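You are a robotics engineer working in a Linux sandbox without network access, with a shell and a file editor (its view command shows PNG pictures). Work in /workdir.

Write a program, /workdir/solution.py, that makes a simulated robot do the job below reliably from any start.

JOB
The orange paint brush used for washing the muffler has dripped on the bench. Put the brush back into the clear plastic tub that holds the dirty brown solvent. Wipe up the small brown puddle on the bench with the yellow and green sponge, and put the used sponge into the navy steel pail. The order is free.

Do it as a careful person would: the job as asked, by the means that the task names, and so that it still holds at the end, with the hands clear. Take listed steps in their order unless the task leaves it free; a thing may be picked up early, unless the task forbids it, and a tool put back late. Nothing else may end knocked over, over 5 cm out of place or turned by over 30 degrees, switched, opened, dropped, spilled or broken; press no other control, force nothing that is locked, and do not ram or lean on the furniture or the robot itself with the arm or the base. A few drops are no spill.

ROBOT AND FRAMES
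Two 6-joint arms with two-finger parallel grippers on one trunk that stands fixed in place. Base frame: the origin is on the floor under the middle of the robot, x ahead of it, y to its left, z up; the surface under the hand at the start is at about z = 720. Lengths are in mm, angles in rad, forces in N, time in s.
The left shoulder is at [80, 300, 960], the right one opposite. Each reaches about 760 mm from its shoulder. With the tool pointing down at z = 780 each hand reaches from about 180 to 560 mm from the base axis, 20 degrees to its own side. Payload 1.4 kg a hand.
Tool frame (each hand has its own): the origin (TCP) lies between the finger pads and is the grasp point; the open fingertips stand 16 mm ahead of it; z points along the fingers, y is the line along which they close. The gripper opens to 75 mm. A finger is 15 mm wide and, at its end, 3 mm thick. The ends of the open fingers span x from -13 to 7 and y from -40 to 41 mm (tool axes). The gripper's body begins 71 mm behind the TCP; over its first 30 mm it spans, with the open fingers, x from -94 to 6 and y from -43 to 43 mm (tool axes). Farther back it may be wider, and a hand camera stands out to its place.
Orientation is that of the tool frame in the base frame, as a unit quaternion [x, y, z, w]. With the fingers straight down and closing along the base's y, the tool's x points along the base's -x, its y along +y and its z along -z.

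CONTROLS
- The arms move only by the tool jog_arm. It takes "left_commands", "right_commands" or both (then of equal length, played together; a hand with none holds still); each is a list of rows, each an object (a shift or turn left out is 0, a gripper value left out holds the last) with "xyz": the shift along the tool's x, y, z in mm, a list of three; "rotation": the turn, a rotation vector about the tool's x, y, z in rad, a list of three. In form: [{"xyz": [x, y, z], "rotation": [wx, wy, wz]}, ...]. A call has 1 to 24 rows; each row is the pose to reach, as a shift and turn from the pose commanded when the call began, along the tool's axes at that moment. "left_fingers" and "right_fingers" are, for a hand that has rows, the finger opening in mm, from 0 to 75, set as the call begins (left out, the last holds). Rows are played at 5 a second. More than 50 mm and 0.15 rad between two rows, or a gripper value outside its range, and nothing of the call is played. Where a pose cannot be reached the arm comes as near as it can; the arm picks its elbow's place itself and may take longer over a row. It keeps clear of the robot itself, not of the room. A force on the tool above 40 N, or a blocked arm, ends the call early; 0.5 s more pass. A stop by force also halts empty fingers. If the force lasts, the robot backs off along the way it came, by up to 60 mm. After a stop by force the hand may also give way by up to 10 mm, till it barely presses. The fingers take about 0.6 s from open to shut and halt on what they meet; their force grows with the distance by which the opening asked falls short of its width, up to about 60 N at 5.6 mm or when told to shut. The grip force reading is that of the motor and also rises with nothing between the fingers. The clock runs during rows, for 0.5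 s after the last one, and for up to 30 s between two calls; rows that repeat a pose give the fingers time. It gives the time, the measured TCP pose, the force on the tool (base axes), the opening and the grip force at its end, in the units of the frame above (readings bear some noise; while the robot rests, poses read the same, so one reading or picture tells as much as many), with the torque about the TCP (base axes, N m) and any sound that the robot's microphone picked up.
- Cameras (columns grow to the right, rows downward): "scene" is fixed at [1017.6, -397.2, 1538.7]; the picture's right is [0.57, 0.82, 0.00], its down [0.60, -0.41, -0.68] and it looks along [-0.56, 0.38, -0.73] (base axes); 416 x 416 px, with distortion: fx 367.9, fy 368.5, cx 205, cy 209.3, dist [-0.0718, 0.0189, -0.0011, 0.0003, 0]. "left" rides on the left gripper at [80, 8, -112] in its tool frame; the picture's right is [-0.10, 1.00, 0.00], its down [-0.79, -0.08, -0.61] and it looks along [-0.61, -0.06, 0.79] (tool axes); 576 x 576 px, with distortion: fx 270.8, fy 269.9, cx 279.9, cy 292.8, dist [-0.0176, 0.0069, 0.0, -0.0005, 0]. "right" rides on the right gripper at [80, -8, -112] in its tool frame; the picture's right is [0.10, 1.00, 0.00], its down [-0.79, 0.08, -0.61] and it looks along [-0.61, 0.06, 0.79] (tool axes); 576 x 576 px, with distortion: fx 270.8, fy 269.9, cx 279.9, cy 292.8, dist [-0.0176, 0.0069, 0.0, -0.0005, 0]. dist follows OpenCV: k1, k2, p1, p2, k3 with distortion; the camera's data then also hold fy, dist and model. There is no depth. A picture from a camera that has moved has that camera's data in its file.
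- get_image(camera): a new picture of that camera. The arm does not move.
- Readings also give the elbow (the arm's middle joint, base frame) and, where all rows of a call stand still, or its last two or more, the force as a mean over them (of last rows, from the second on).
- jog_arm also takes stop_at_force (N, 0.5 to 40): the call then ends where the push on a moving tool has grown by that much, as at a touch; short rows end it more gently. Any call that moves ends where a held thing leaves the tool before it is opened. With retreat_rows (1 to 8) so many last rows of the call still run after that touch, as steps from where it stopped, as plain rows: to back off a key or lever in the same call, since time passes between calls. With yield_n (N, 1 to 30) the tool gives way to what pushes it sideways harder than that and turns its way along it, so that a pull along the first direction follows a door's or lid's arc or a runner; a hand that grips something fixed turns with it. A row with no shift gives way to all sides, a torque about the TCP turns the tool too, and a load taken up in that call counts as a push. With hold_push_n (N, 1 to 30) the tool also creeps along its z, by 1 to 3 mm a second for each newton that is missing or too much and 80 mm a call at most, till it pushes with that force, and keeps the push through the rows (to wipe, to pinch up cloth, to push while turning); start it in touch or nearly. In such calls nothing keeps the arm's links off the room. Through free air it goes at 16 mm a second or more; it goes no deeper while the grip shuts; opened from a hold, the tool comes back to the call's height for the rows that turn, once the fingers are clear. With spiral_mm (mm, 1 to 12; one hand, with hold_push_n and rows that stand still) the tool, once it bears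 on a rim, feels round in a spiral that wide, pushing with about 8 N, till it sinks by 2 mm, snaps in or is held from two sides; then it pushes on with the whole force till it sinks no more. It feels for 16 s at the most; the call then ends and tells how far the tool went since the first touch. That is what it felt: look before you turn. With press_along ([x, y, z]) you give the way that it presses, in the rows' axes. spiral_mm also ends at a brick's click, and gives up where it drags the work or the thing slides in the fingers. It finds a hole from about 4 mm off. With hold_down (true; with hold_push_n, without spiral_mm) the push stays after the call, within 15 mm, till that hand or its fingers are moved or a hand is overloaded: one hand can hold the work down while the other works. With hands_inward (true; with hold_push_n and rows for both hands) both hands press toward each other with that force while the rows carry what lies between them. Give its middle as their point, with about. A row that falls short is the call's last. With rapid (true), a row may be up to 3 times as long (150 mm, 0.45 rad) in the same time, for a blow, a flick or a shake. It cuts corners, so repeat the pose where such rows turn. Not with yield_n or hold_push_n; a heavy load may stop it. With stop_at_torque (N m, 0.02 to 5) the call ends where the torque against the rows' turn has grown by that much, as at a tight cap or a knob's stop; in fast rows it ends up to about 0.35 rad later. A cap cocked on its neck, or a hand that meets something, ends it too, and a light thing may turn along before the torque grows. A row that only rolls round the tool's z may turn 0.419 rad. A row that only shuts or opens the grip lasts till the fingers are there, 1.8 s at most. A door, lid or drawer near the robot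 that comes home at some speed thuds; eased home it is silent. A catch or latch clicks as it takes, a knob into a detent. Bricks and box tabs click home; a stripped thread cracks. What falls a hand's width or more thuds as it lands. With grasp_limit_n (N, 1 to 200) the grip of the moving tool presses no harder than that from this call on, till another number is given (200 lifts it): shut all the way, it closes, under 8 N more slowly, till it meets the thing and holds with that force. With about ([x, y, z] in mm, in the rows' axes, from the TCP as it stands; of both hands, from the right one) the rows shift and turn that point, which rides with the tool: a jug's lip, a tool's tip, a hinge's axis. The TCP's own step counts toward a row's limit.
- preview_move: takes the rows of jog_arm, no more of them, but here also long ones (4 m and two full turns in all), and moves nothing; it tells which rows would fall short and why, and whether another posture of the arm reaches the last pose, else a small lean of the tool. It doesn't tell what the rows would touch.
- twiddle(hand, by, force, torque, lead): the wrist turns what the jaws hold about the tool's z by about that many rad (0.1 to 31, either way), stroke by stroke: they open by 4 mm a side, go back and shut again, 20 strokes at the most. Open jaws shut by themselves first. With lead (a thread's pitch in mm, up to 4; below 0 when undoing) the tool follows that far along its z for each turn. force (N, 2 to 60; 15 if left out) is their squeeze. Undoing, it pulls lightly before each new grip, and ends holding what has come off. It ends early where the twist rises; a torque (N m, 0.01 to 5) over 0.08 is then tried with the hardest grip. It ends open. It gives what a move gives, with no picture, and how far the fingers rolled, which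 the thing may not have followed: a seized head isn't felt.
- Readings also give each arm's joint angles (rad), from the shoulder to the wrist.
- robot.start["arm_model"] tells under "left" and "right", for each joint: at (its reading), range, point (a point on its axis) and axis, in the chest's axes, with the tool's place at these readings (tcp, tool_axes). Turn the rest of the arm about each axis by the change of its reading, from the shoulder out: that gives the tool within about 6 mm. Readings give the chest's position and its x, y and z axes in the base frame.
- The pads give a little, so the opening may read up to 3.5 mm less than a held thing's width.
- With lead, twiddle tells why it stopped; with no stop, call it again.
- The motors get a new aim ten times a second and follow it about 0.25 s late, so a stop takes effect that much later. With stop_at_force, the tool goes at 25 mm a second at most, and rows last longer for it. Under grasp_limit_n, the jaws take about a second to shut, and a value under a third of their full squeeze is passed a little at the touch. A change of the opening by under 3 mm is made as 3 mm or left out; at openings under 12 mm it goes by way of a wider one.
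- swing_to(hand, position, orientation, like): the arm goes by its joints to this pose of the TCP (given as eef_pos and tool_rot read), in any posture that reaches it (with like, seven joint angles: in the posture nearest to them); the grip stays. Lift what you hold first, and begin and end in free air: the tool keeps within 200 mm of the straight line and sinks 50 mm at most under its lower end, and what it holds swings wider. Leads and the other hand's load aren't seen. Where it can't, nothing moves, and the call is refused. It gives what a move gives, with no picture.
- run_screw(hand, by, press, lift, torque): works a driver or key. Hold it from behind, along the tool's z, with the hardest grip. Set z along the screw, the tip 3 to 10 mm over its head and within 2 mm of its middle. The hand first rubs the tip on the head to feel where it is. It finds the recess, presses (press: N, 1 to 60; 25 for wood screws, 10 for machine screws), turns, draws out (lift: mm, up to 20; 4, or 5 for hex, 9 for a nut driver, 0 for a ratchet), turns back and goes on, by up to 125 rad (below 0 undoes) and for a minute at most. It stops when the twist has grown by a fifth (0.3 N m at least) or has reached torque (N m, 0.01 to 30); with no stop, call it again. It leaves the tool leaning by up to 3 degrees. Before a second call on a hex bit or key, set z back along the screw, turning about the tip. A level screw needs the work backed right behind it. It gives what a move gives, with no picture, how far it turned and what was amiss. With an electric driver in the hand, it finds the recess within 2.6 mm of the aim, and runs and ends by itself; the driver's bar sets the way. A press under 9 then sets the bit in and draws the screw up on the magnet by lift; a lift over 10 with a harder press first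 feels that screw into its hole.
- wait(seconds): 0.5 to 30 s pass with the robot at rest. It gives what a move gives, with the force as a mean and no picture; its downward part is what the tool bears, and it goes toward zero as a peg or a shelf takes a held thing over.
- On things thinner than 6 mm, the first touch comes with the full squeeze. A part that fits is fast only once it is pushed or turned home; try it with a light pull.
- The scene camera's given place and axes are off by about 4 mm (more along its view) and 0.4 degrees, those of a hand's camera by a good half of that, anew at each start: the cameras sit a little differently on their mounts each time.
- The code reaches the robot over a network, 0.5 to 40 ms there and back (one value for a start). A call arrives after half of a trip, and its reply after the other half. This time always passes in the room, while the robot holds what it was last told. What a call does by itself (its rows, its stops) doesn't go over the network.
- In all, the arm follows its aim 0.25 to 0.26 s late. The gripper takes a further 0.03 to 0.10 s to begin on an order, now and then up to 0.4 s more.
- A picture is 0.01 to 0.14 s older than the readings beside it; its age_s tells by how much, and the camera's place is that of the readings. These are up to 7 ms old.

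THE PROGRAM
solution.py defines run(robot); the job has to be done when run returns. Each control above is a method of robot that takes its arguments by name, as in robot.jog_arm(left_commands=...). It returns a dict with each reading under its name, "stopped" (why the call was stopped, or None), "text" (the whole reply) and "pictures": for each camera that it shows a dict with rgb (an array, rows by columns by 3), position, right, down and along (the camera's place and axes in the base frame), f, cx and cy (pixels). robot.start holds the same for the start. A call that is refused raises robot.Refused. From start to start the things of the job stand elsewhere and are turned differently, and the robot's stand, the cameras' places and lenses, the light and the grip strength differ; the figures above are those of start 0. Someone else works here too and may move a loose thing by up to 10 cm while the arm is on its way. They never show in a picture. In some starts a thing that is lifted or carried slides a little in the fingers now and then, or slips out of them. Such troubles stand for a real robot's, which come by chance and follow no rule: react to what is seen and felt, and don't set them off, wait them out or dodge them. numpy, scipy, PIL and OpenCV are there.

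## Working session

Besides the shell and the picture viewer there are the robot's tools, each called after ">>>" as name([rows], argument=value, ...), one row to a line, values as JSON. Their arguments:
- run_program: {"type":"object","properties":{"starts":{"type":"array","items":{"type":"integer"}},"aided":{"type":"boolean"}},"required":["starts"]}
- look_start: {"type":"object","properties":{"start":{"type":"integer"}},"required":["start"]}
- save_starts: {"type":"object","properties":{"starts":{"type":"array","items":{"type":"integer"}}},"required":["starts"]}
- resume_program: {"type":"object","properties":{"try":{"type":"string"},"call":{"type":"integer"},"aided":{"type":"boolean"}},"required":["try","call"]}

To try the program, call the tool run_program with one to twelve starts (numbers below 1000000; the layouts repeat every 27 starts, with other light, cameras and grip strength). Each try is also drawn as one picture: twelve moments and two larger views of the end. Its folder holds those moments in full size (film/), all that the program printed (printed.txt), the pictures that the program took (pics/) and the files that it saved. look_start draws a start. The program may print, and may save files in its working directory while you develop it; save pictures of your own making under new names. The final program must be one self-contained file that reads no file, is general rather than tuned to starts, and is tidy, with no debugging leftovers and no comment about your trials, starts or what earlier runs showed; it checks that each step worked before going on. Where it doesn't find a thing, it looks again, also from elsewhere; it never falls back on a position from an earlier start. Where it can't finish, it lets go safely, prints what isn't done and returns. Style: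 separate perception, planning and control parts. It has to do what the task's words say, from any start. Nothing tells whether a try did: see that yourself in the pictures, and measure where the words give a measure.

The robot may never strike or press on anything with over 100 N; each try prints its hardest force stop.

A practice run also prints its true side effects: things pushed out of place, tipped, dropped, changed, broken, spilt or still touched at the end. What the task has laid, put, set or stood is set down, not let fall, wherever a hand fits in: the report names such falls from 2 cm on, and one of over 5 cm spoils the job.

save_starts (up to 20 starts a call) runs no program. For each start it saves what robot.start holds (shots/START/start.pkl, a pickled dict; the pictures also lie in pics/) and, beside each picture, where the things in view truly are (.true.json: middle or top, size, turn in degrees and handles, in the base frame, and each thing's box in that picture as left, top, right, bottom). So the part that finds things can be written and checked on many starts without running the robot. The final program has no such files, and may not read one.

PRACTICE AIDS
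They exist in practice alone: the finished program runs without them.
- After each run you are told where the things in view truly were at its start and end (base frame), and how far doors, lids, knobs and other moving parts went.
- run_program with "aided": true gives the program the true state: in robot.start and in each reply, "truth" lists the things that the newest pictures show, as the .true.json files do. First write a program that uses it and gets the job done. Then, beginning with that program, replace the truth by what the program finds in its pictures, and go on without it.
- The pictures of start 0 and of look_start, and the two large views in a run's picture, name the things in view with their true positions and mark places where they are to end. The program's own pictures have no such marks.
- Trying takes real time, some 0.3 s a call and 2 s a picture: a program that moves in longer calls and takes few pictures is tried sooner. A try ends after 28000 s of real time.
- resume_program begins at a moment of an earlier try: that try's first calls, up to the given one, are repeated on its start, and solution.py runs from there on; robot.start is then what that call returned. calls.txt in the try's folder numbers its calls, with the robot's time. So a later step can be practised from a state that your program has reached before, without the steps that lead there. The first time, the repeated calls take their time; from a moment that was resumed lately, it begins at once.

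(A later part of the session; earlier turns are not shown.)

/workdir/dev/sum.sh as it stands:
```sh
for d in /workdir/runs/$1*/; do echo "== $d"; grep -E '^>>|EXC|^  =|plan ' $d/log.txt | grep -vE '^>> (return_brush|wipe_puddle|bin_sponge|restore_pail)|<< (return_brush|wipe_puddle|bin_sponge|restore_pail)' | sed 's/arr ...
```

```bash
cd /workdir && cat dev/dbg.py dev/exp_drop.py; ./dev/sum.sh 039 3000
```

```text
import pickle,traceback,time as _time
np.set_printoptions(precision=1,suppress=True,linewidth=250)
def say(*a):
    with open('log.txt','a') as f: print(*a,file=f)
_T={'t':0,'pics':0,'calls':0,'truth':{}}
def _conv(t):
    n=t['name']
    for k in ('sponge','brush','tub','pail'):
        if k in n: return k
_play=Arm.play
def play(A,poses,**o):
    t0=_time.time()
    try: _play(A,poses,**o)
    finally:
        r=A.reading;h=A.hand; _T['t']=r.get('time',0)
        who=[f.name for f in traceback.extract_stack()[-5:-1]]
        say('   ',h[0],'t%.1f'%r.get('time',0),'>'.join(who),'n%d'%len(poses),'R%.1f'%(_time.time()-t0),'pos',A.pose[:3,3],'err',A.pose[:3,3]-A.aim[:3,3],'F',r[h+'_wrist_force'],'w',r[h+'_width'],'g',r[h+'_grip_force'],(r['stopped'] or '')[:150],[l for l in r['text'].split('\n') if not l.startswith(('time:','left_','right_','chest','stopped','truth')) and 'joints allow' not in l] or '')
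Arm.play=play
class _Robot:
    def __init__(s,r): s.r=r
    def __getattr__(s,k): return getattr(s.r,k)
    def get_image(s,camera):
        t0=_time.time(); r=s.r.get_image(camera=camera); _T['pics']+=1; _T['gi']=_time.time()-t0
        _T['truth']={_conv(t):t for t in r.get('truth',[]) if _conv(t)}
        return r
def _d(s): return '%s y%.0f a%.2f s%.2f e%.1f'%(s.place,np.degrees(yaw_of(s.frame)),s.agree,s.seen,s.error)
_look=Lookout.look
def look(L,camera):
    if _T['pics']>170: raise RuntimeError('CAP')
    t0=_time.time(); v=_look(L,camera); T=_T['truth']; A=L.arms.get(camera)
    say('  LOOK',_T['pics'],camera,'R%.1f/%.1f'%(_T['gi'],_time.time()-t0),' | '.join(n+' '+_d(s)+(' d%s'%(s.place[:2]-T[n]['centre'][:2]) if n in T else '') for n,s in v.found.items()))
    if A is not None and A.held is not None:
        n=A.held.model.name; f=A.held.frame
        say('      held',n,f[:3,3],'pitch %.1f'%np.degrees(np.arcsin(f[2,0])),'load',A.load.place,'truth',{k:x for k,x in T.get(n,{}).items() if k in('centre','yaw','tilt','size')})
    v.truth=T
    return v
Lookout.look=look
def _trace(C,names):
    for n in names:
        def w(f,n=n):
            def g(*a,**k):
                say('>>',n,*[x for x in a[1:] if isinstance(x,str)],'t%.0f'%_T['t'])
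                try: r=f(*a,**k)
                except Exception as e:
                    say('<<',n,'EXC',type(e).__name__,e)
                    if C is Job: _T.setdefault('sb',[]).append(str(e)[:70])
                    raise
                if C is Job: say('<<',n,r)
                return r
            return g
        setattr(C,n,w(getattr(C,n)))
_trace(Job,['survey','return_brush','wipe_puddle','bin_sponge','restore_pail','clear_hands'])
_trace(Worker,['take','lay','drag_sponge','wipe','lean_brush','move_pail','lower_sponge'])
def _res(name,fmt):
    f=globals()[name]
    def g(*a,**k):
        r=f(*a,**k); say('  =',name,fmt(r,*a)); return r
    globals()[name]=g
_res('find_anyhow',lambda r,*a:r and (_d(r),'pitch %.0f'%np.degrees(np.arcsin(r.frame[2,0])),_T['truth'].get(a[0])))
_res('puddle_remains',lambda r,*a:None if r is None else len(r))
_res('find_puddle',lambda r,*a:None if r is None else (len(r),r.mean(0),np.ptp(r,axis=0)))
_res('sponge_in_pail',lambda r,*a:r)
_wp=WipingPlan.__init__
def _wi(P,*a):
    _wp(P,*a)
    if traceback.extract_stack()[-2].name=="wipe_puddle": say("  = wiping",len(a[3]),"share %.2f"%P.share,[round(np.linalg.norm((m.tool-m.path[0])[:3,3])) for m in P.strokes])
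WipingPlan.__init__=_wi
_ci=Worker.close_in
def close_in(W,name,plan):
    def p():
        t=_time.time(); m=plan(); say('  plan',name,m and (m.hand,m.tool[:3,3],'lean %.0f'%np.degrees(np.arccos(min(1,-m.tool[2,2]))),'cost %.1f'%m.cost),'%.1fs'%(_time.time()-t)); return m
    r=_ci(W,name,p); say('  = drift',W.lookout.drift(r[0].hand)[:2]); return r
Worker.close_in=close_in
_run=run
def run(robot):
    t=_time.time(); J=[]; _init=Job.__init__
    def init(s,r): J.append(s); _init(s,r)
    Job.__init__=init
    try: _run(_Robot(robot))
    finally:
        print('t%.0f real%.0f pics%d'%(_T['t'],_time.time()-t,_T['pics']),sorted({x:_T.get('sb',[]).count(x) for x in _T.get('sb',[])}.items()) or '')
        V=J[0].lookout.views
        pickle.dump([dict(camera=v.camera,pose=v.pose,given=v.given,lens=v.lens,distortion=v.distortion,focal=v.focal,joints=v.joints,open=np.packbits(v.open),truth=getattr(v,'truth',{}),found={n:s.frame for n,s in v.found.items()}) for v in V],open('views.pkl','wb'))


_swing=Arm.swing
def _drop_swing(A,waypoints):
    who=[f.name for f in traceback.extract_stack()]
    key='brush' if 'lean_brush' in who else 'sponge' if 'wipe' in who else None
    rng=_T.setdefault('rng',np.random.default_rng(int(abs(A.robot.start['pictures']['scene']['position'][0])*1000)))
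    if A.held is not None and key and key not in _T.setdefault('dropped',[]) and _T['inject']:
        _T['dropped'].append(key); share=rng.uniform(.35,1.) if key=='brush' else rng.uniform(.2,.9)
        cut=waypoints[:max(1,int(len(waypoints)*share))]
        _swing(A,cut); held=A.held
        A.reading=A.robot.jog_arm(**{A.hand+'_commands':[{}]*3,A.hand+'_fingers':75.0}); A.opening=75.0
        print('DROP',key,'%.2f'%share,A.load.place); say('DROP',key,share,A.load.place)
        raise Setback('injected drop')
    _swing(A,waypoints)
Arm.swing=_drop_swing
_T['inject']=True
== /workdir/runs/039_start18900/
>> survey t0; = find_puddle 1784, [477.2, 86.3], [ 90., 102.];>> take brush t25; plan brush left, [ 427.1, -139.2, 734.2], lean 25, cost 2.5; = drift [-0. -1.];>> lean_brush t46; plan tub left, [395. , 270.4, 777. ], lean 1, cost 0.0;<< lean_brush EXC Setback injected drop;>> take brush t64; plan brush left, [ 424.7, -110.7, 735. ], lean 20, cost 2.0; = drift [-0. -0.3];>> lean_brush t83; plan tub left, [393.1, 274. , 778.4], lean 1, cost 0.0; plan tub left, [395.7, 281.2, 778.4], lean 1, cost 0.0; = drift [0.4 2.2]; = find_anyhow [404.1 263. 764.1] y-74 a0.99 s1.00 e3.2, pitch -19;>> take sponge t111; plan sponge left, [610.1, 162.1, 750.3], lean 12, cost 4.0; = drift [-0.3 0.6]; = wiping 1784 share 1.00 [88, 88];>> wipe t129;<< wipe EXC Setback injected drop; = puddle_remains 1741;>> take sponge t144; plan sponge left, [587.5, 150.2, 748.7], lean 6, cost 3.6; = drift [-0.6 -1.7]; = wiping 1741 share 1.00 [80, 80];>> wipe t160; = puddle_remains 0;>> lay t212;>> move_pail t231; plan pail right, [ 636. , -140.7, 853.4], lean 35, cost 0.0; = drift [-0.3 0.7];>> take sponge t257; plan sponge right, [396.1, 25.9, 748. ], lean 0, cost 0.0; = drift [-0.1 0. ];>> lower_sponge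 t275; plan pail right, [ 510. , -129.9, 925.9], lean 12, cost 7.7; = drift [ 1.1 -1. ]; = sponge_in_pail True;>> move_pail t315; plan pail right, [ 420.4, -197.3, 803. ], lean 50, cost 0.0; = drift [-0.7 -0.2];>> clear_hands t336;

== /workdir/runs/039_start18902/
>> survey t0; = find_puddle 1579, [490.3, 36.8], [88., 94.];>> take brush t25; plan brush right, [ 427.3, -166.9, 736.7], lean 5, cost 0.5; = drift [0.2 0.3];>> lay t42;>> take brush t55; plan brush left, [401.1, 16.4, 736.2], lean 10, cost 1.0; = drift [-1.2 -0.4];<< take EXC Setback the left arm stopped: stopped in row 7 left hand: the held thing left the tool; the commanded pose is now the measured one;>> take brush t81; plan brush left, [392.6, 24.4, 736.2], lean 10, cost 1.0; = drift [-0.5 1.1];>> lean_brush t94; plan tub left, [514. , 295.8, 778.4], lean 10, cost 0.0;<< lean_brush EXC Setback injected drop;>> take brush t106; plan brush left, [434. , 220.2, 738. ], lean 12, cost 3.0; = drift [-1.9 1. ];<< take EXC Setback the fingers have missed the brush;>> take brush t120; plan brush left, [432. , 223.1, 734.2], lean 25, cost 2.5; = drift [-1.1 1.8];<< take EXC Setback the fingers have missed the brush;>> take brush t134; plan brush left, [431.5, 223.5, 734.2], lean 25, cost 2.5; = drift [-1.5 0.5];<< take EXC Setback the fingers have missed the brush;>> take brush t148; plan brush left, [431.9, 222.6, 735. ], lean 20, cost 2.0; = drift [-1.5 0.6];<< take EXC Setback the fingers have missed the brush; = find_anyhow [489.7 244.5 783.6] y-54 a0.99 s0.93 e3.3, pitch -1;>> take brush t172; plan brush left, [478.3, 260.4, 794.1], lean 9, cost 1.0; = drift [-0.6 1.3];>> lay t185;>> take brush t200; plan brush left, [407.9, 21.7, 736.2], lean 10, cost 1.0; = drift [-0.6 0.1];>> lean_brush t213; plan tub left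, [510.8, 292.4, 779.9], lean 10, cost 0.0; plan tub left, [540.5, 230.9, 782.5], lean 19, cost 0.0; = drift [1. 1.3]; = find_anyhow [534.2 247. 759.6] y115 a0.95 s1.00 e4.5, pitch -20;>> take sponge t248; plan sponge left, [649.3, 10.2, 740.2], lean 45, cost 5.3; = drift [-0. -1.8]; = wiping 1579 share 1.00 [88, 72];>> wipe t266;<< wipe EXC Setback injected drop; = puddle_remains 1625;>> take sponge t284; plan sponge left, [629.2, 13.3, 741.3], lean 40, cost 4.1; = drift [0.2 0.2]; = wiping 1625 share 1.00 [96, 72];>> wipe t300; = puddle_remains 0;>> lay t344;>> move_pail t364; plan pail right, [ 575.1, -200.5, 855.2], lean 25, cost 0.0; = drift [ 0.3 -0.1];>> take sponge t390; plan sponge right, [405.7, -29.5, 748. ], lean 0, cost 0.0; = drift [0.5 1.3];>> lower_sponge t411; plan pail right, [ 509.8, -168.2, 925.4], lean 7, cost 9.6; = drift [1. 2.2]; = sponge_in_pail True;>> move_pail t454; plan pail right, [ 417.9, -226.7, 803. ], lean 50, cost 0.0; = drift [-1. -1.6];>> clear_hands t474;

== /workdir/runs/039_start18903/
>> survey t0; = find_puddle 1620, [530.7, 37.4], [88., 96.];>> take brush t24; plan brush right, [ 458.9, -213.8, 737. ], lean 0, cost 0.0; = drift [0.1 0.8];>> lay t40;>> take brush t56; plan brush left, [456.6, 20.2, 735. ], lean 20, cost 2.0; = drift [-0. -0.4];>> lean_brush t75; plan tub left, [492.9, 278.7, 778. ], lean 0, cost 0.0;<< lean_brush EXC Setback the left arm stopped: stopped in row 4 left hand: the held thing left the tool; the commanded pose is now the measured one;>> take brush t82; plan brush left, [455.3, 45.9, 735. ], lean 20, cost 2.0; = drift [-0. -0.];>> lean_brush t96; plan tub left, [491.7, 281.7, 777.9], lean 0, cost 0.0; plan tub left, [490. , 283.8, 780.1], lean 6, cost 0.0; = drift [-0.9 1.2]; = find_anyhow [508.6 271.3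 761.8] y-32 a0.84 s1.00 e2.7, pitch -18;>> take sponge t121; plan sponge left, [638.4, 66.1, 740.2], lean 45, cost 4.5; = drift [ 0.2 -1. ]; = wiping 1620 share 1.00 [96, 64, 64];>> wipe t140;<< wipe EXC Setback injected drop; = puddle_remains 1760;>> take sponge t156; plan sponge left, [619.3, 57.6, 741.3], lean 40, cost 4.0; = drift [1. 1.5]; = wiping 1760 share 1.00 [96, 64, 64, 64];>> wipe t174; = puddle_remains 0;>> lay t257;>> move_pail t276; plan pail right, [ 710.5, -107. , 848.7], lean 55, cost 0.0; plan pail right, [ 699.3, -106.4, 860.7], lean 55, cost 0.0; = drift [-1.6 -0. ];>> take sponge t306; plan sponge right, [439.1, -4.2, 749.9], lean 8, cost 2.5; = drift [-1.1 0. ];>> lower_sponge t327; plan pail right, [ 504.1, -119.7, 921. ], lean 12, cost 8.7; = drift [ 1.7 -0. ]; = sponge_in_pail True;>> move_pail t369; plan pail right, [ 417.5, -187.9, 803. ], lean 50, cost 0.0; = drift [-1.4 -1.2];>> clear_hands t393;

== /workdir/runs/039_start18905/
>> survey t0; = find_puddle 1604, [491.2, 27.7], [86., 96.];>> take brush t24; plan brush right, [ 436.3, -297.9, 737. ], lean 0, cost 0.0; = drift [-0.4 -1.5];>> lay t44;>> take brush t65; plan brush left, [400.3, 12.4, 736.7], lean 5, cost 0.5; = drift [0.7 0.4];>> lean_brush t86; plan tub left, [376.5, 224.4, 779.7], lean 15, cost 0.0;<< lean_brush EXC Setback the left arm stopped: stopped in row 5 left hand: the held thing left the tool; the commanded pose is now the measured one;>> take brush t92; plan brush left, [407.2, 22.9, 736.7], lean 5, cost 0.5; = drift [1. 1.];<< take EXC Setback the left arm stopped: stopped in row 7 left hand: the held thing left the tool; the commanded pose is now the measured one;>> take brush t109; plan brush left, [405. , 33. , 736.7], lean 5, cost 0.5; = drift [-0.4 0.2];>> lean_brush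 t122; plan tub left, [375.9, 223.7, 778.8], lean 16, cost 0.0;<< lean_brush EXC Setback the left arm stopped: stopped in row 5 left hand: the held thing left the tool; the commanded pose is now the measured one;>> take brush t127; plan brush left, [417. , 52.7, 736.7], lean 5, cost 0.5; = drift [1.7 1.9];<< take EXC Setback the left arm stopped: stopped in row 7 left hand: the held thing left the tool; the commanded pose is now the measured one;>> take brush t146; plan brush left, [417.5, 64.2, 736.7], lean 5, cost 0.5; = drift [0.4 0.8];>> lean_brush t159; plan tub left, [376.2, 224.1, 778.7], lean 16, cost 0.0; = drift [-0.2 -0.1]; = find_anyhow [385.9 233.5 762.2] y44 a0.90 s1.00 e2.9, pitch -20;>> take sponge t185; plan sponge left, [612.3, 52.4, 741.3], lean 40, cost 4.0; = drift [ 2.1 -1.2]; = wiping 1604 share 1.00 [96, 80];>> wipe t202;<< wipe EXC Setback injected drop; = puddle_remains 1679;>> take sponge t217; plan sponge left, [600.2, 51.4, 742.4], lean 35, cost 3.5; = drift [0.3 0.1]; = wiping 1679 share 1.00 [88, 80];>> wipe t231; = puddle_remains 0;>> lay t277;>> move_pail t296; plan pail right, [ 584.7, -211. , 855.2], lean 25, cost 0.0; = drift [-0.2 -0.9];>> take sponge t321; plan sponge right, [404. , -64.3, 748. ], lean 0, cost 0.0; = drift [-0.4 0.3];>> lower_sponge t340; plan pail right, [ 511.5, -183.1, 926.1], lean 7, cost 8.7; = drift [-0.4 2. ]; = sponge_in_pail True;>> move_pail t385; plan pail right, [ 416.4, -240. , 803. ], lean 50, cost 0.0; = drift [-0.6 -0.7];>> clear_hands t406;

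== /workdir/runs/039_start18906/
>> survey t0; = find_puddle 1763, [481. , 35.8], [ 90., 100.];>> take brush t24; plan brush right, [ 375.6, -265.7, 737. ], lean 0, cost 0.0; = drift [-0.7 -0.2];>> lay t40;>> take brush t55; plan brush left, [398.3, 15.4, 736.7], lean 5, cost 0.5; = drift [-1.6 -1.4];>> lean_brush t74; plan tub left, [428.2, 269.9, 777.7], lean 15, cost 0.0;<< lean_brush EXC Setback injected drop; = find_anyhow [436.4 238.8 784.5] y-56 a0.99 s1.00 e2.9, pitch 1;>> take brush t95; plan brush left, [425.9, 254. , 795. ], lean 6, cost 0.5; = drift [-1.2 1.2];>> lay t107;>> take brush t121; plan brush left, [388.7, 15.9, 736.7], lean 5, cost 0.5; = drift [-0.2 -0.9];>> lean_brush t134; plan tub left, [428.4, 275.8, 778.7], lean 20, cost 0.0; = drift [-1.9 2. ]; = find_anyhow [439.2 260.7 763.4] y-57 a0.99 s1.00 e2.8, pitch -19;>> take sponge t158; plan sponge left, [601.4, 155.4, 750.3], lean 12, cost 4.0; = drift [0.6 0.9]; = wiping 1763 share 1.00 [80, 96, 64, 64];>> wipe t176;<< wipe EXC Setback injected drop; = puddle_remains 1746;>> take sponge t193; plan sponge left, [588.6, 137. , 747.3], lean 10, cost 1.3; = drift [0. 1.1]; = wiping 1746 share 1.00 [96, 64, 64];>> wipe t211; = puddle_remains 0;>> lay t284;>> move_pail t304; plan pail right, [ 629.4, -123.3, 853.4], lean 35, cost 0.0; = drift [0.5 0.1];>> take sponge t331; plan sponge right, [371. , -26.1, 748. ], lean 0, cost 0.0; = drift [-0.2 1.1];>> lower_sponge t353; plan pail right, [ 497.4, -121.5, 927.3], lean 12, cost 6.6; = drift [ 0.6 -1.2]; = sponge_in_pail True;>> move_pail t395; plan pail right, [ 410.7, -195.1, 803. ], lean 50, cost 0.0; = drift [-1.2 -0.5];>> clear_hands t418;

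== /workdir/runs/039_start18908/
>> survey t0; = find_puddle 1775, [482.2, 25.7], [ 90., 102.];>> take brush t25; plan brush right, [ 396.9, -208.1, 737. ], lean 0, cost 0.0; = drift [-1.5 -0.3];>> lay t45;<< lay EXC Setback the right arm stopped: stopped in row 6 right hand: the held thing left the tool; the commanded pose is now the measured one;>> take brush t70; plan brush left, [379.7, -28. , 736.7], lean 5, cost 0.5; = drift [ 0.4 -1.4];>> lean_brush t90; plan tub left, [398.1, 221. , 784.8], lean 15, cost 0.0;<< lean_brush EXC Setback injected drop;>> take brush t107; plan brush left, [377.8, -11.1, 736.7], lean 5, cost 0.5; = drift [ 1.1 -0.4];>> lean_brush t126; plan tub left, [392.1, 217.4, 782.6], lean 16, cost 0.0; plan tub left, [390.5, 214.1, 780.4], lean 10, cost 0.0; plan tub left, [390.3, 220.5, 780.4], lean 10, cost 0.0; = drift [-0.4 2.7]; = find_anyhow [407.7 203.2 759.8] y-54 a0.99 s1.00 e2.8, pitch -18;>> take sponge t152; plan sponge left, [580.8, 57. , 750.3], lean 12, cost 4.1; plan sponge left, [587.6, 53.7, 750.4], lean 13, cost 5.5; = drift [-0. -2.4]; = wiping 1775 share 1.00 [72, 56, 64];>> wipe t170;<< wipe EXC Setback injected drop; = puddle_remains 1599;>> take sponge t188; plan sponge left, [574. , 48.2, 750.3], lean 12, cost 5.4; = drift [-1.6 -2.4]; = wiping 1599 share 1.00 [64, 56, 64];>> wipe t208; = puddle_remains 0;>> lay t296;>> move_pail t317; plan pail right, [ 520.9, -207.1, 855.2], lean 25, cost 0.0; = drift [ 0.4 -2.8];>> take sponge t340; plan sponge right, [393.6, -54.2, 748. ], lean 0, cost 0.0; = drift [-2.3 1.9];>> lower_sponge t360; plan pail right, [ 507.4, -168. , 926. ], lean 7, cost 8.9; = drift [-0.5 0.2]; = sponge_in_pail True;>> move_pail t403; plan pail right, [ 411.8, -226.2, 803. ], lean 50, cost 0.0; = drift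 [-1.6 -1.6];>> clear_hands t422;

== /workdir/runs/039_start18909/
>> survey t0; = find_puddle 1746, [483.4, 33.4], [ 90., 102.];>> take brush t25; plan brush right, [ 381.2, -316.9, 737. ], lean 0, cost 0.0; = drift [-0.2 0.4];<< take EXC Setback the right arm stopped: stopped in row 6 right hand: the held thing left the tool; the commanded pose is now the measured one;>> take brush t58; plan brush right, [ 372.8, -315.6, 737. ], lean 0, cost 0.0; = drift [-0. -0.6];>> lay t74;>> take brush t101; plan brush left, [398.4, -15.4, 736.7], lean 5, cost 0.5; = drift [ 0.5 -0.3];>> lean_brush t124; plan tub left, [394.7, 238.5, 777.3], lean 15, cost 0.0;<< lean_brush EXC Setback injected drop;>> take brush t134; plan brush left, [390.7, -16.5, 736.7], lean 5, cost 0.5; plan brush left, [396.9, -16.2, 736.7], lean 5, cost 0.5; = drift [1.8 1.4];>> lean_brush t145; plan tub left, [393.9, 240.4, 776.9], lean 15, cost 0.0; = drift [0.4 2.6]; = find_anyhow [399.9 227.4 763.6] y-68 a0.99 s1.00 e3.2, pitch -18;>> take sponge t172; plan sponge right, [600.8, 54.3, 740.2], lean 45, cost 4.5; = drift [-0.4 0.5]; = wiping 1746 share 1.00 [88, 72, 64];>> wipe t195;<< wipe EXC Setback injected drop; = puddle_remains 1645;>> take sponge t218; plan sponge right, [592.4, 49.1, 741.3], lean 40, cost 4.0; = drift [-0. -0.4]; = wiping 1645 share 1.00 [88, 80, 64];>> wipe t240; = puddle_remains 0;>> lay t302;>> move_pail t328; plan pail right, [ 525.5, -204. , 855.2], lean 25, cost 0.0; = drift [-0.1 -3.4];>> take sponge t351; plan sponge right, [406.4, -21.8, 748. ], lean 0, cost 0.0; = drift [-0.1 0.9];>> lower_sponge t372; plan pail right, [ 527.1, -250.4, 927.6], lean 7, cost 7.1; = drift [ 0.9 -3.5]; = sponge_in_pail True;>> move_pail t412; plan pail right, [ 419. , -232.9, 803. ], lean 50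, cost 0.0; = drift [-2. -1.6];>> clear_hands t431;

== /workdir/runs/039_start18911/
>> survey t0; = find_puddle 1777, [424.2, 32.5], [ 90., 102.];>> take brush t25; plan brush right, [ 324.2, -148.8, 737. ], lean 0, cost 0.0; = drift [-0.3 0.4];>> lay t43;>> take brush t62; plan brush left, [339.1, -43.9, 736.7], lean 5, cost 0.5; = drift [-1.7 -0.9];>> lean_brush t85; plan tub left, [372.4, 159.5, 779.5], lean 15, cost 0.0;<< lean_brush EXC Setback injected drop;>> take brush t103; plan brush left, [333.5, -18.9, 736.7], lean 5, cost 0.5; = drift [-1.5 -0.6];>> lean_brush t123; plan tub left, [374.5, 160.4, 778.6], lean 15, cost 0.0; = drift [-0.7 0.6]; = find_anyhow [387.3 167.4 764.2] y23 a0.95 s1.00 e2.8, pitch -18;>> take sponge t147; plan sponge left, [570.2, 83.1, 745. ], lean 20, cost 2.2; = drift [1.6 0.7]; = wiping 1777 share 1.00 [72, 80, 72];>> wipe t165;<< wipe EXC Setback injected drop; = puddle_remains 1710;>> take sponge t182; plan sponge left, [547.8, 80.3, 745. ], lean 20, cost 2.0; = drift [0.5 0.3]; = wiping 1710 share 1.00 [72, 80, 64];>> wipe t200; = puddle_remains 0;>> lay t270; = sponge_in_pail False; = sponge_in_pail False;>> take sponge t305; plan sponge right, [331.3, -63.3, 748. ], lean 0, cost 0.0; = drift [-1.3 1.7];>> lower_sponge t324; plan pail right, [ 492.5, -121.6, 928.4], lean 7, cost 6.4; = drift [0.1 0.6]; = sponge_in_pail True;>> clear_hands t367;

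== /workdir/runs/039_start18913/
>> survey t0; = find_puddle 1693, [479.7, -12.2], [ 86., 100.];>> take brush t24; plan brush right, [ 431., -370., 737.], lean 0, cost 0.0; = drift [-0.3 -1.3];>> lay t45;<< lay EXC Setback the right arm stopped: stopped in row 6 right hand: the held thing left the tool; the commanded pose is now the measured one;>> take brush t54; plan brush right, [ 392.7, -369.4, 737. ], lean 0, cost 0.0; = drift [-0.6 -1. ];>> lay t66;>> take brush t88; plan brush left, [381.2, -15.6, 736.7], lean 5, cost 0.5; = drift [-0.6 -2.4];>> lean_brush t108; plan tub left, [468.1, 149.8, 779.7], lean 15, cost 0.0;<< lean_brush EXC Setback injected drop;>> take brush t123; plan brush left, [427.7, -1.4, 736.7], lean 5, cost 0.5; = drift [-0.8 -1.1];>> lean_brush t137; plan tub left, [463.8, 150.2, 778.6], lean 16, cost 0.0; = drift [-1.2 1. ]; = find_anyhow [467.3 161.5 764.9] y71 a0.97 s1.00 e3.6, pitch -19;>> take sponge t159; plan sponge left, [609.5, 132.6, 746. ], lean 26, cost 4.7; = drift [2.5 0.9]; = wiping 1693 share 1.00 [80, 64, 64, 64];>> wipe t174;<< wipe EXC Setback injected drop; = puddle_remains 2164;>> take sponge t195; plan sponge left, [563. , 73.3, 745. ], lean 20, cost 2.0; = drift [ 0.9 -1.3]; = wiping 2164 share 1.00 [88, 96, 80];>> wipe t215; = puddle_remains 0;>> lay t280;>> move_pail t299; plan pail right, [ 593.5, -209.7, 855.2], lean 25, cost 0.0; = drift [0.5 1.1];>> take sponge t324; plan sponge right, [407.1, -24.5, 748. ], lean 0, cost 0.0; = drift [-0.6 0.5];>> lower_sponge t344; plan pail right, [ 510.5, -178.1, 927.6], lean 7, cost 7.3; = drift [0.7 2.4]; = sponge_in_pail True;>> move_pail t386; plan pail right, [ 416.2, -231.6, 803. ], lean 50, cost 0.0; = drift [-1. 0.2];>> clear_hands t408;

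== /workdir/runs/039_start18915/
>> survey t0; = find_puddle 1707, [531.4, 36.6], [ 86., 100.];>> take brush t26; plan brush right, [ 479.9, -307.5, 737. ], lean 0, cost 0.0; = drift [-0.5 -0.1];>> lay t42;>> take brush t60; plan brush left, [420.9, -13.6, 736.7], lean 5, cost 0.5; = drift [-0.5 -2.2];>> lean_brush t80; plan tub left, [450.9, 207.4, 778.2], lean 21, cost 0.0;<< lean_brush EXC Setback injected drop; = find_anyhow [429.3 169.2 789.3] y18 a0.92 s1.00 e3.2, pitch 5;>> take brush t105; plan brush left, [458.1, 182. , 798.3], lean 13, cost 7.0; = drift [0.2 0.8];>> lean_brush t120; plan tub left, [470.7, 236.7, 762.5], lean 16, cost 0.0; = drift [-1.5 0.4]; = find_anyhow [409.8 152.1 792.4] y-125 a0.77 s1.00 e5.7, pitch 10;>> take brush t141; plan brush left, [391.9, 126.8, 800.9], lean 10, cost 3.0; = drift [ 0.6 -0.7];<< take EXC Setback the fingers have missed the brush; = find_anyhow None; = find_anyhow None;>> take brush t179; plan brush left, [390.3, 130.9, 800.3], lean 10, cost 3.0; = drift [-0. -1.4];<< take EXC Setback the fingers have missed the brush; = find_anyhow None; = find_anyhow None;>> take brush t217; plan brush left, [390.6, 131.5, 800. ], lean 10, cost 3.0; plan brush left, [387.8, 126.5, 801. ], lean 10, cost 3.0; = drift [-0.2 -1.6];<< take EXC Setback the fingers have missed the brush; = find_anyhow None; = find_anyhow None;>> take brush t256; plan brush left, [389.5, 130.9, 799.9], lean 10, cost 3.0; = drift [-0.5 -1.5];<< take EXC Setback the fingers have missed the brush; = find_anyhow None; = find_anyhow None;>> take brush t296; plan brush left, [389.5, 130.4, 799.8], lean 10, cost 3.0; = drift [-0.4 -1. ];<< take EXC Setback the fingers have missed the brush; = find_anyhow None; = find_anyhow None;>> take brush t337; plan brush left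, [389.8, 130.8, 799.5], lean 10, cost 3.0; = drift [-0.6 -1.9];<< take EXC Setback the fingers have missed the brush; = find_anyhow None; = find_anyhow None;>> take brush t379; plan brush left, [389.5, 130.6, 799.2], lean 10, cost 3.0; = drift [-0.4 -1.9];<< take EXC Setback the fingers have missed the brush; = find_anyhow None; = find_anyhow None;>> take brush t423; plan brush left, [389.1, 130.1, 799. ], lean 10, cost 3.0; = drift [-0.7 -2.2];<< take EXC Setback the fingers have missed the brush; = find_anyhow None; = find_anyhow None;>> take brush t468; plan brush left, [389.8, 131.3, 798.3], lean 10, cost 3.0; plan brush left, [386.4, 124.7, 799.6], lean 10, cost 3.0; = drift [-0.7 -2.3];<< take EXC Setback the fingers have missed the brush; = find_anyhow None; = find_anyhow None;>> take brush t516; plan brush left, [389.6, 131. , 798. ], lean 10, cost 3.0; plan brush left, [387. , 125. , 799.1], lean 10, cost 3.0; = drift [-1.2 -2.1];<< take EXC Setback the fingers have missed the brush; = find_anyhow None; = find_anyhow None;>> take brush t565; plan brush left, [389.5, 130.7, 797.6], lean 10, cost 3.0; plan brush left, [386.5, 124.5, 798.8], lean 10, cost 3.0; = drift [-0.8 -2.4];<< take EXC Setback the f

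== /workdir/runs/039_start18917/
>> survey t0; = find_puddle 1741, [483.1, 37. ], [ 88., 102.];>> take brush t24; plan brush right, [ 543.7, -150.6, 737.2], lean 15, cost 1.5; = drift [-0.3 -0.4];>> lay t45;>> take brush t69; plan brush left, [402.8, -15.7, 736.7], lean 5, cost 0.5; = drift [-1.4 -2.2];>> lean_brush t88; plan tub left, [351.6, 209.8, 779.3], lean 15, cost 0.0;<< lean_brush EXC Setback injected drop;>> take brush t100; plan brush left, [372.5, 63.7, 736.7], lean 5, cost 0.5; = drift [ 0. -0.3];>> lean_brush t112; plan tub left, [349.3, 209.7, 777.1], lean 15, cost 0.0; plan tub left, [350. , 215.6, 777.1], lean 15, cost 0.0; = drift [-0.6 2.4]; = find_anyhow [366. 210.5 763.4] y-5 a0.85 s1.00 e2.9, pitch -21;>> take sponge t135; plan sponge left, [580.3, 140.4, 748.7], lean 6, cost 2.9; = drift [0.4 0.9]; = wiping 1741 share 1.00 [80, 96, 64, 64];>> wipe t153;<< wipe EXC Setback injected drop; = puddle_remains 1804;>> take sponge t170; plan sponge left, [539.3, 105.7, 745.7], lean 15, cost 1.5; = drift [0.6 1.1]; = wiping 1804 share 1.00 [96, 96];>> wipe t185; = puddle_remains 0;>> lay t229;>> move_pail t248; plan pail right, [ 647.3, -128.9, 852.3], lean 40, cost 0.0;<< move_pail EXC Setback the pail has moved;>> move_pail t259; plan pail right, [606.9, -80. , 853.4], lean 35, cost 0.0; = drift [ 0.2 -0. ];>> take sponge t279; plan sponge right, [401.5, -21.4, 748.3], lean 10, cost 1.0; = drift [-0.2 0.4];>> lower_sponge t298; plan pail right, [ 487.9, -110.6, 918.8], lean 7, cost 11.3; = drift [-0.3 0.9]; = sponge_in_pail True;>> move_pail t341; plan pail right, [ 423.5, -217. , 803. ], lean 50, cost 0.0; = drift [-0.2 -2.2];>> clear_hands t364;

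== /workdir/runs/039_start18920/
>> survey t0; = find_puddle 1736, [477.7, -22.8], [ 88., 102.];>> take brush t24; plan brush right, [ 372.4, -336.9, 737. ], lean 0, cost 0.0; = drift [-1.2 0.3];>> lay t41;>> take brush t59; plan brush left, [397.7, -72.2, 736.2], lean 10, cost 1.0; = drift [ 1.8 -0.8];>> lean_brush t77; plan tub left, [376.6, 152.8, 783.7], lean 10, cost 0.0;<< lean_brush EXC Setback injected drop;>> take brush t91; plan brush left, [434.6, 49.7, 736.2], lean 10, cost 1.0; = drift [-0.2 -1.7];>> lean_brush t103; plan tub left, [380.3, 146.7, 779.6], lean 11, cost 0.0; = drift [-0.3 0. ]; = find_anyhow [390.5 162.2 763.7] y54 a0.99 s1.00 e3.5, pitch -19;>> take sponge t123; plan sponge left, [586.1, 74.1, 744.2], lean 25, cost 2.9; = drift [2. 0.6]; = wiping 1736 share 1.00 [96, 80];>> wipe t138;<< wipe EXC Setback injected drop; = puddle_remains 1777;>> take sponge t158; plan sponge left, [554.2, 45.9, 745. ], lean 20, cost 2.1; = drift [1.4 0.7]; = wiping 1777 share 1.00 [96, 80];>> wipe t176;<< wipe EXC Setback the left arm stopped: stopped in row 12 left hand: the held thing left the tool; the commanded pose is now the measured one; = puddle_remains 0;>> lay t202;>> move_pail t221; plan pail right, [ 616.2, -247.7, 854.4], lean 30, cost 0.0; = drift [-2.5 -2.5];>> take sponge t245; plan sponge right, [379.1, -57.1, 748. ], lean 0, cost 0.0; = drift [-1.4 1.6];>> lower_sponge t263; plan pail right, [ 521.8, -216.3, 926.7], lean 7, cost 8.0; = drift [-0.2 -0.3]; = sponge_in_pail True;>> move_pail t302; plan pail right, [ 420.4, -272.4, 803. ], lean 50, cost 0.0; = drift [-0.9 -1.8];>> clear_hands t323;
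```

```bash
cd /workdir && grep -n -B8 -A8 'left the tool' runs/039_start18905/log.txt | cut -c1-260 | head -120; cat runs/039_start18905/printed.txt
```

```text
76-    l t80.5 __enter__>lowered>follow>slide n5 R3.3 pos [401.3   8.5 750.3] err [ 3.3 -1.3  6.6] F [-1.1, 1.9, 2.4] w 50.0 g 0.0  
77-    l t81.8 __enter__>lowered>follow>slide n4 R3.2 pos [402.4   7.6 738.2] err [ 3.7 -1.8 12.1] F [0.4, 0.1, 4.7] w 50.0 g 0.0  
78-    l t84.3 g>take>grip>fingers n3 R7.3 pos [398.5   7.6 737.8] err [-0.2 -1.8 11.8] F [-2.6, 1.9, 4.1] w 15.9 g 29.1  
79-    l t86.3 __exit__>lowered>nudge>slide n7 R4.0 pos [394.   12.  768.4] err [-4.7  2.5 -9.7] F [0.6, 0.4, -2.2] w 15.9 g 29.0  
80-  LOOK 25 left R2.7/3.8 
81-      held brush [-16.7   0.   13.5] pitch 5.5 load [393.5  -5.8 755.8] truth {'centre': [386.0, 3.0, 756.0], 'size': [187.0, 28.0, 12.0], 'yaw': -86.0, 'tilt': 2}
82->> lean_brush t86
83-  plan tub ('left', array([376.5, 224.4, 779.7]), 'lean 15', 'cost 0.0') 0.0s
84:    l t89.0 close_in>travel>_drop_swing>swing n16 R4.8 pos [409.8  22.8 821.3] err [0. 0. 0.] F [0.8, -1.6, 0.2] w 0.0 g 45.2 stopped in row 5 (left hand): the held thing left the tool; the commanded pose is now the measured one 
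85:<< lean_brush EXC Setback the left arm stopped: stopped in row 5 (left hand): the held thing left the tool; the commanded pose is now the measured one
86:<< return_brush EXC Setback the left arm stopped: stopped in row 5 (left hand): the held thing left the tool; the commanded pose is now the measured one
87-    l t90.2 attempt>recover>grip>fingers n3 R2.7 pos [409.7  22.8 821.3] err [-0.1  0.  -0. ] F [1.1, -1.2, -0.5] w 0.0 g 45.4  
88-    l t91.7 attempt>recover>open_to>fingers n3 R2.2 pos [409.6  22.6 821.3] err [-0.2 -0.2 -0. ] F [-0.4, 0.0, -0.5] w 50.0 g 0.1  
89->> return_brush t92
90-  LOOK 26 scene R1.1/1.3 pail [ 645.1 -196.1  720. ] y37 a1.00 s1.00 e4.3 d[  3.1 -10.1] | tub [405.  241.3 720. ] y43 a0.89 s1.00 e7.7 d[ 16.  -11.7] | brush [406.9   4.6 726. ] y-91 a0.97 s1.00 e7.2 d[  3.9 -10.4] | sponge [618.3  44.9 736. ] y123 a1.00 s
91->> take brush t92
92-  plan brush ('left', array([407.2,  22.9, 736.7]), 'lean 5', 'cost 0.5') 0.1s
93-    l t93.1 close_in>travel>_drop_swing>swing n3 R1.9 pos [408.4  24.9 822.7] err [1.2 1.9 4. ] F [-5.4, 4.3, -0.7] w 50.0 g 0.0  
94-  LOOK 27 left R1.4/2.6 brush [411.4   4.6 726. ] y-90 a0.99 s1.00 e1.9 d[  8.4 -10.4] | sponge [618.6  43.9 736. ] y123 a0.99 s0.43 e2.6 d[  6.6 -13.1]
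95-    l t95.1 close_in>travel>_drop_swing>swing n3 R3.1 pos [412.7  21.5 775.3] err [ 1.3 -1.5  6.6] F [-0.3, 0.1, 2.2] w 50.0 g 0.0  
96-  LOOK 28 left R1.6/2.8 brush [411.2   4.5 726. ] y-90 a0.96 s1.00 e1.8 d[  8.2 -10.5]
97-  = drift [1. 1.]
98-    l t97.4 __enter__>lowered>follow>slide n4 R3.2 pos [412.1  22.9 752.2] err [ 1.2 -2.5  7.1] F [-0.5, -0.2, 1.5] w 50.0 g 0.0  
99-    l t98.7 __enter__>lowered>follow>slide n4 R3.5 pos [412.9  23.  737.2] err [ 1.8 -3.4 11.6] F [-2.5, 0.9, 4.5] w 50.0 g 0.8  
100-    l t101.2 g>take>grip>fingers n3 R5.8 pos [410.1  23.3 736.9] err [-0.9 -3.  11.4] F [-3.9, 2.5, 3.9] w 15.9 g 25.6  
101:    l t103.8 __exit__>lowered>nudge>slide n7 R7.3 pos [407.7  26.8 772.7] err [0. 0. 0.] F [-1.9, 0.9, 0.5] w 0.0 g 42.4 stopped in row 7 (left hand): the held thing left the tool; the commanded pose is now the measured one 
102:<< take EXC Setback the left arm stopped: stopped in row 7 (left hand): the held thing left the tool; the commanded pose is now the measured one
103:<< return_brush EXC Setback the left arm stopped: stopped in row 7 (left hand): the held thing left the tool; the commanded pose is now the measured one
104-    l t104.9 attempt>recover>grip>fingers n3 R4.0 pos [408.   27.1 772.6] err [ 0.3  0.3 -0. ] F [-1.1, -0.4, 0.2] w 0.0 g 43.0  
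105-    l t106.5 attempt>recover>open_to>fingers n3 R2.2 pos [408.1  27.2 772.7] err [0.4 0.4 0.1] F [3.0, -1.8, -0.7] w 49.7 g 0.0  
106->> return_brush t106
107-  LOOK 29 scene R1.6/1.8 pail [ 644.5 -196.2  720. ] y32 a1.00 s1.00 e4.3 d[  2.5 -10.2] | tub [405.2 241.1 720. ] y44 a0.88 s1.00 e7.6 d[ 16.2 -11.9] | sponge [618.4  44.7 736. ] y124 a1.00 s1.00 e4.6 d[  6.4 -12.3]
108-    l t109.0 view_from>travel>_drop_swing>swing n9 R3.7 pos [397.4  16.3 868.9] err [-1.7  0.  -7.4] F [6.8, -7.0, -0.3] w 49.7 g 0.1  
109-  LOOK 30 left R1.5/2.3 brush [405.5  14.6 726. ] y-89 a0.99 s1.00 e2.1 d[  8.5 -10.4] | sponge [619.   44.6 736. ] y123 a1.00 s0.85 e3.3 d[  7.  -12.4]
110->> take brush t109
111-  plan brush ('left', array([405. ,  33. , 736.7]), 'lean 5', 'cost 0.5') 0.1s
--
117-    l t116.3 __enter__>lowered>follow>slide n4 R2.9 pos [404.   33.3 752.2] err [3.9 1.6 5. ] F [0.2, -0.1, 2.0] w 49.7 g 0.0  
118-    l t117.6 __enter__>lowered>follow>slide n4 R3.2 pos [404.6  32.1 737.3] err [4.9 1.5 9.6] F [-1.0, 1.5, 5.1] w 49.7 g 0.1  
119-    l t120.2 g>take>grip>fingers n3 R5.7 pos [400.4  32.3 736.7] err [0.7 1.6 9.1] F [-2.3, 3.3, 4.0] w 15.9 g 28.1  
120-    l t122.1 __exit__>lowered>nudge>slide n7 R5.2 pos [396.1  36.3 769. ] err [-3.6  5.6 -9.6] F [0.6, -0.7, -1.6] w 15.9 g 28.5  
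121-  LOOK 33 left R2.4/3.2 
122-      held brush [-17.5   0.   12.2] pitch 4.9 load [396.1  18.  758. ] truth {'centre': [389.0, 28.0, 758.0], 'size': [187.0, 28.0, 12.0], 'yaw': -85.0, 'tilt': 1}
123->> lean_brush t122
124-  plan tub ('left', array([375.9, 223.7, 778.8]), 'lean 16', 'cost 0.0') 0.0s
125:    l t124.5 close_in>travel>_drop_swing>swing n32 R5.2 pos [411.9  41.8 818.1] err [0. 0. 0.] F [2.9, -2.4, 0.9] w 0.0 g 45.4 stopped in row 5 (left hand): the held thing left the tool; the commanded pose is now the measured one 
126:<< lean_brush EXC Setback the left arm stopped: stopped in row 5 (left hand): the held thing left the tool; the commanded pose is now the measured one
127:<< return_brush EXC Setback the left arm stopped: stopped in row 5 (left hand): the held thing left the tool; the commanded pose is now the measured one
128-    l t125.7 attempt>recover>grip>fingers n3 R1.8 pos [411.5  41.2 817.9] err [-0.4 -0.6 -0.2] F [1.9, -0.9, 0.1] w 0.0 g 44.9  
129-    l t127.2 attempt>recover>open_to>fingers n3 R2.0 pos [411.5  41.3 817.9] err [-0.4 -0.5 -0.2] F [2.1, -1.2, 0.3] w 49.7 g 0.0  
130->> return_brush t127
131-  LOOK 34 scene R2.8/3.0 pail [ 642.9 -195.2  720. ] y34 a1.00 s1.00 e4.3 d[ 0.9 -9.2] | tub [404.4 240.5 720. ] y44 a0.91 s1.00 e7.5 d[ 15.4 -12.5] | brush [411.9  35.  726. ] y-106 a0.97 s1.00 e7.1 d[  2.9 -11. ] | sponge [616.3  44.6 736. ] y123 a1.00 s
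132->> take brush t127
133-  plan brush ('left', array([417. ,  52.7, 736.7]), 'lean 5', 'cost 0.5') 0.1s
134-    l t128.9 close_in>travel>_drop_swing>swing n5 R2.7 pos [416.1  52.  821.5] err [-0.9 -0.7  2.8] F [-2.4, 1.6, 0.7] w 49.7 g 0.1  
135-  LOOK 35 left R2.5/3.5 pail [ 641.1 -187.2  720. ] y33 a0.87 s0.25 e7.1 d[-0.9 -1.2] | brush [415.8  35.1 726. ] y-106 a0.99 s1.00 e1.8 d[  6.8 -10.9] | sponge [616.1  43.4 736. ] y123 a0.99 s0.40 e2.2 d[  4.1 -13.6]
136-    l t131.1 close_in>travel>_drop_swing>swing n3 R3.1 pos [422.9  49.6 775.3] err [ 2.1 -3.3  6.6] F [-0.3, -1.6, 2.7] w 49.7 g 0.1  
137-  LOOK 36 left R1.8/4.0 brush [415.7  34.7 726. ] y-106 a0.98 s1.00 e1.7 d[  6.7 -11.3] | sponge [616.3  42.5 736. ] y122 a0.97 s0.15 e3.7 d[  4.3 -14.5]
138-  = drift [1.7 1.9]
139-    l t133.4 __enter__>lowered>follow>slide n4 R3.4 pos [420.5  53.9 751.3] err [ 0.2 -3.7  6.2] F [-0.6, -0.4, 1.4] w 49.7 g 0.1  
140-    l t134.8 __enter__>lowered>follow>slide n4 R3.0 pos [422.2  53.8 736.6] err [ 0.  -4.3 10.1] F [-1.8, 1.2, 4.2] w 49.7 g 0.5  
141-    l t137.3 g>take>grip>fingers n3 R8.0 pos [418.9  55.3 736. ] err [-3.3 -2.7  9.5] F [-1.4, 0.8, 3.9] w 15.9 g 25.6  
142:    l t140.2 __exit__>lowered>nudge>slide n7 R7.2 pos [417.2  58.1 773. ] err [0. 0. 0.] F [0.0, -0.3, 0.4] w 0.0 g 1.3 stopped in row 7 (left hand): the held thing left the tool; the commanded pose is now the measured one 
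143:<< take EXC Setback the left arm stopped: stopped in row 7 (left hand): the held thing left the tool; the commanded pose is now the measured one
144:<< return_brush EXC Setback the left arm stopped: stopped in row 7 (left hand): the held thing left the tool; the commanded pose is now the measured one
145-    l t141.3 attempt>recover>grip>fingers n3 R3.4 pos [417.2  58.1 773. ] err [ 0. -0. -0.] F [0.6, -0.4, 0.0] w 0.0 g 1.0  
146-    l t142.6 attempt>recover>open_to>fingers n3 R2.4 pos [417.2  58.  773.1] err [-0.  -0.1  0.1] F [-1.2, 0.6, -0.4] w 50.5 g 0.0  
147->> return_brush t143
148-  LOOK 37 scene R2.8/2.9 pail [ 642.6 -195.2  720. ] y36 a1.00 s1.00 e4.3 d[ 0.6 -9.2] | tub [404.4 239.4 720. ] y44 a0.88 s1.00 e7.4 d[ 15.4 -13.6] | sponge [616.   44.4 736. ] y123 a1.00 s1.00 e4.6 d[  4.  -12.6]
149-    l t145.5 view_from>travel>_drop_swing>swing n11 R4.6 pos [425.5  28.7 878.3] err [ 1.3 -2.8  2.4] F [1.3, -1.4, 1.1] w 50.5 g 0.0  
150-  LOOK 38 left R2.0/2.8 brush [414.2  46.1 726. ] y-100 a0.99 s1.00 e2.1 d[  9.2 -10.9] | sponge [619.3  44.1 736. ] y124 a1.00 s0.51 e3.6 d[  7.3 -12.9]
151->> take brush t146
152-  plan brush ('left', array([417.5,  64.2, 736.7]), 'lean 5', 'cost 0.5') 0.1s
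DROP sponge 0.57 [612.3  40.9 770.8]
t411 real1116 pics81 [('injected drop', 1), ('the left arm stopped: stopped in row 5 (left hand): the held thing lef', 2), ('the left arm stopped: stopped in row 7 (left hand): the held thing lef', 2)]
```

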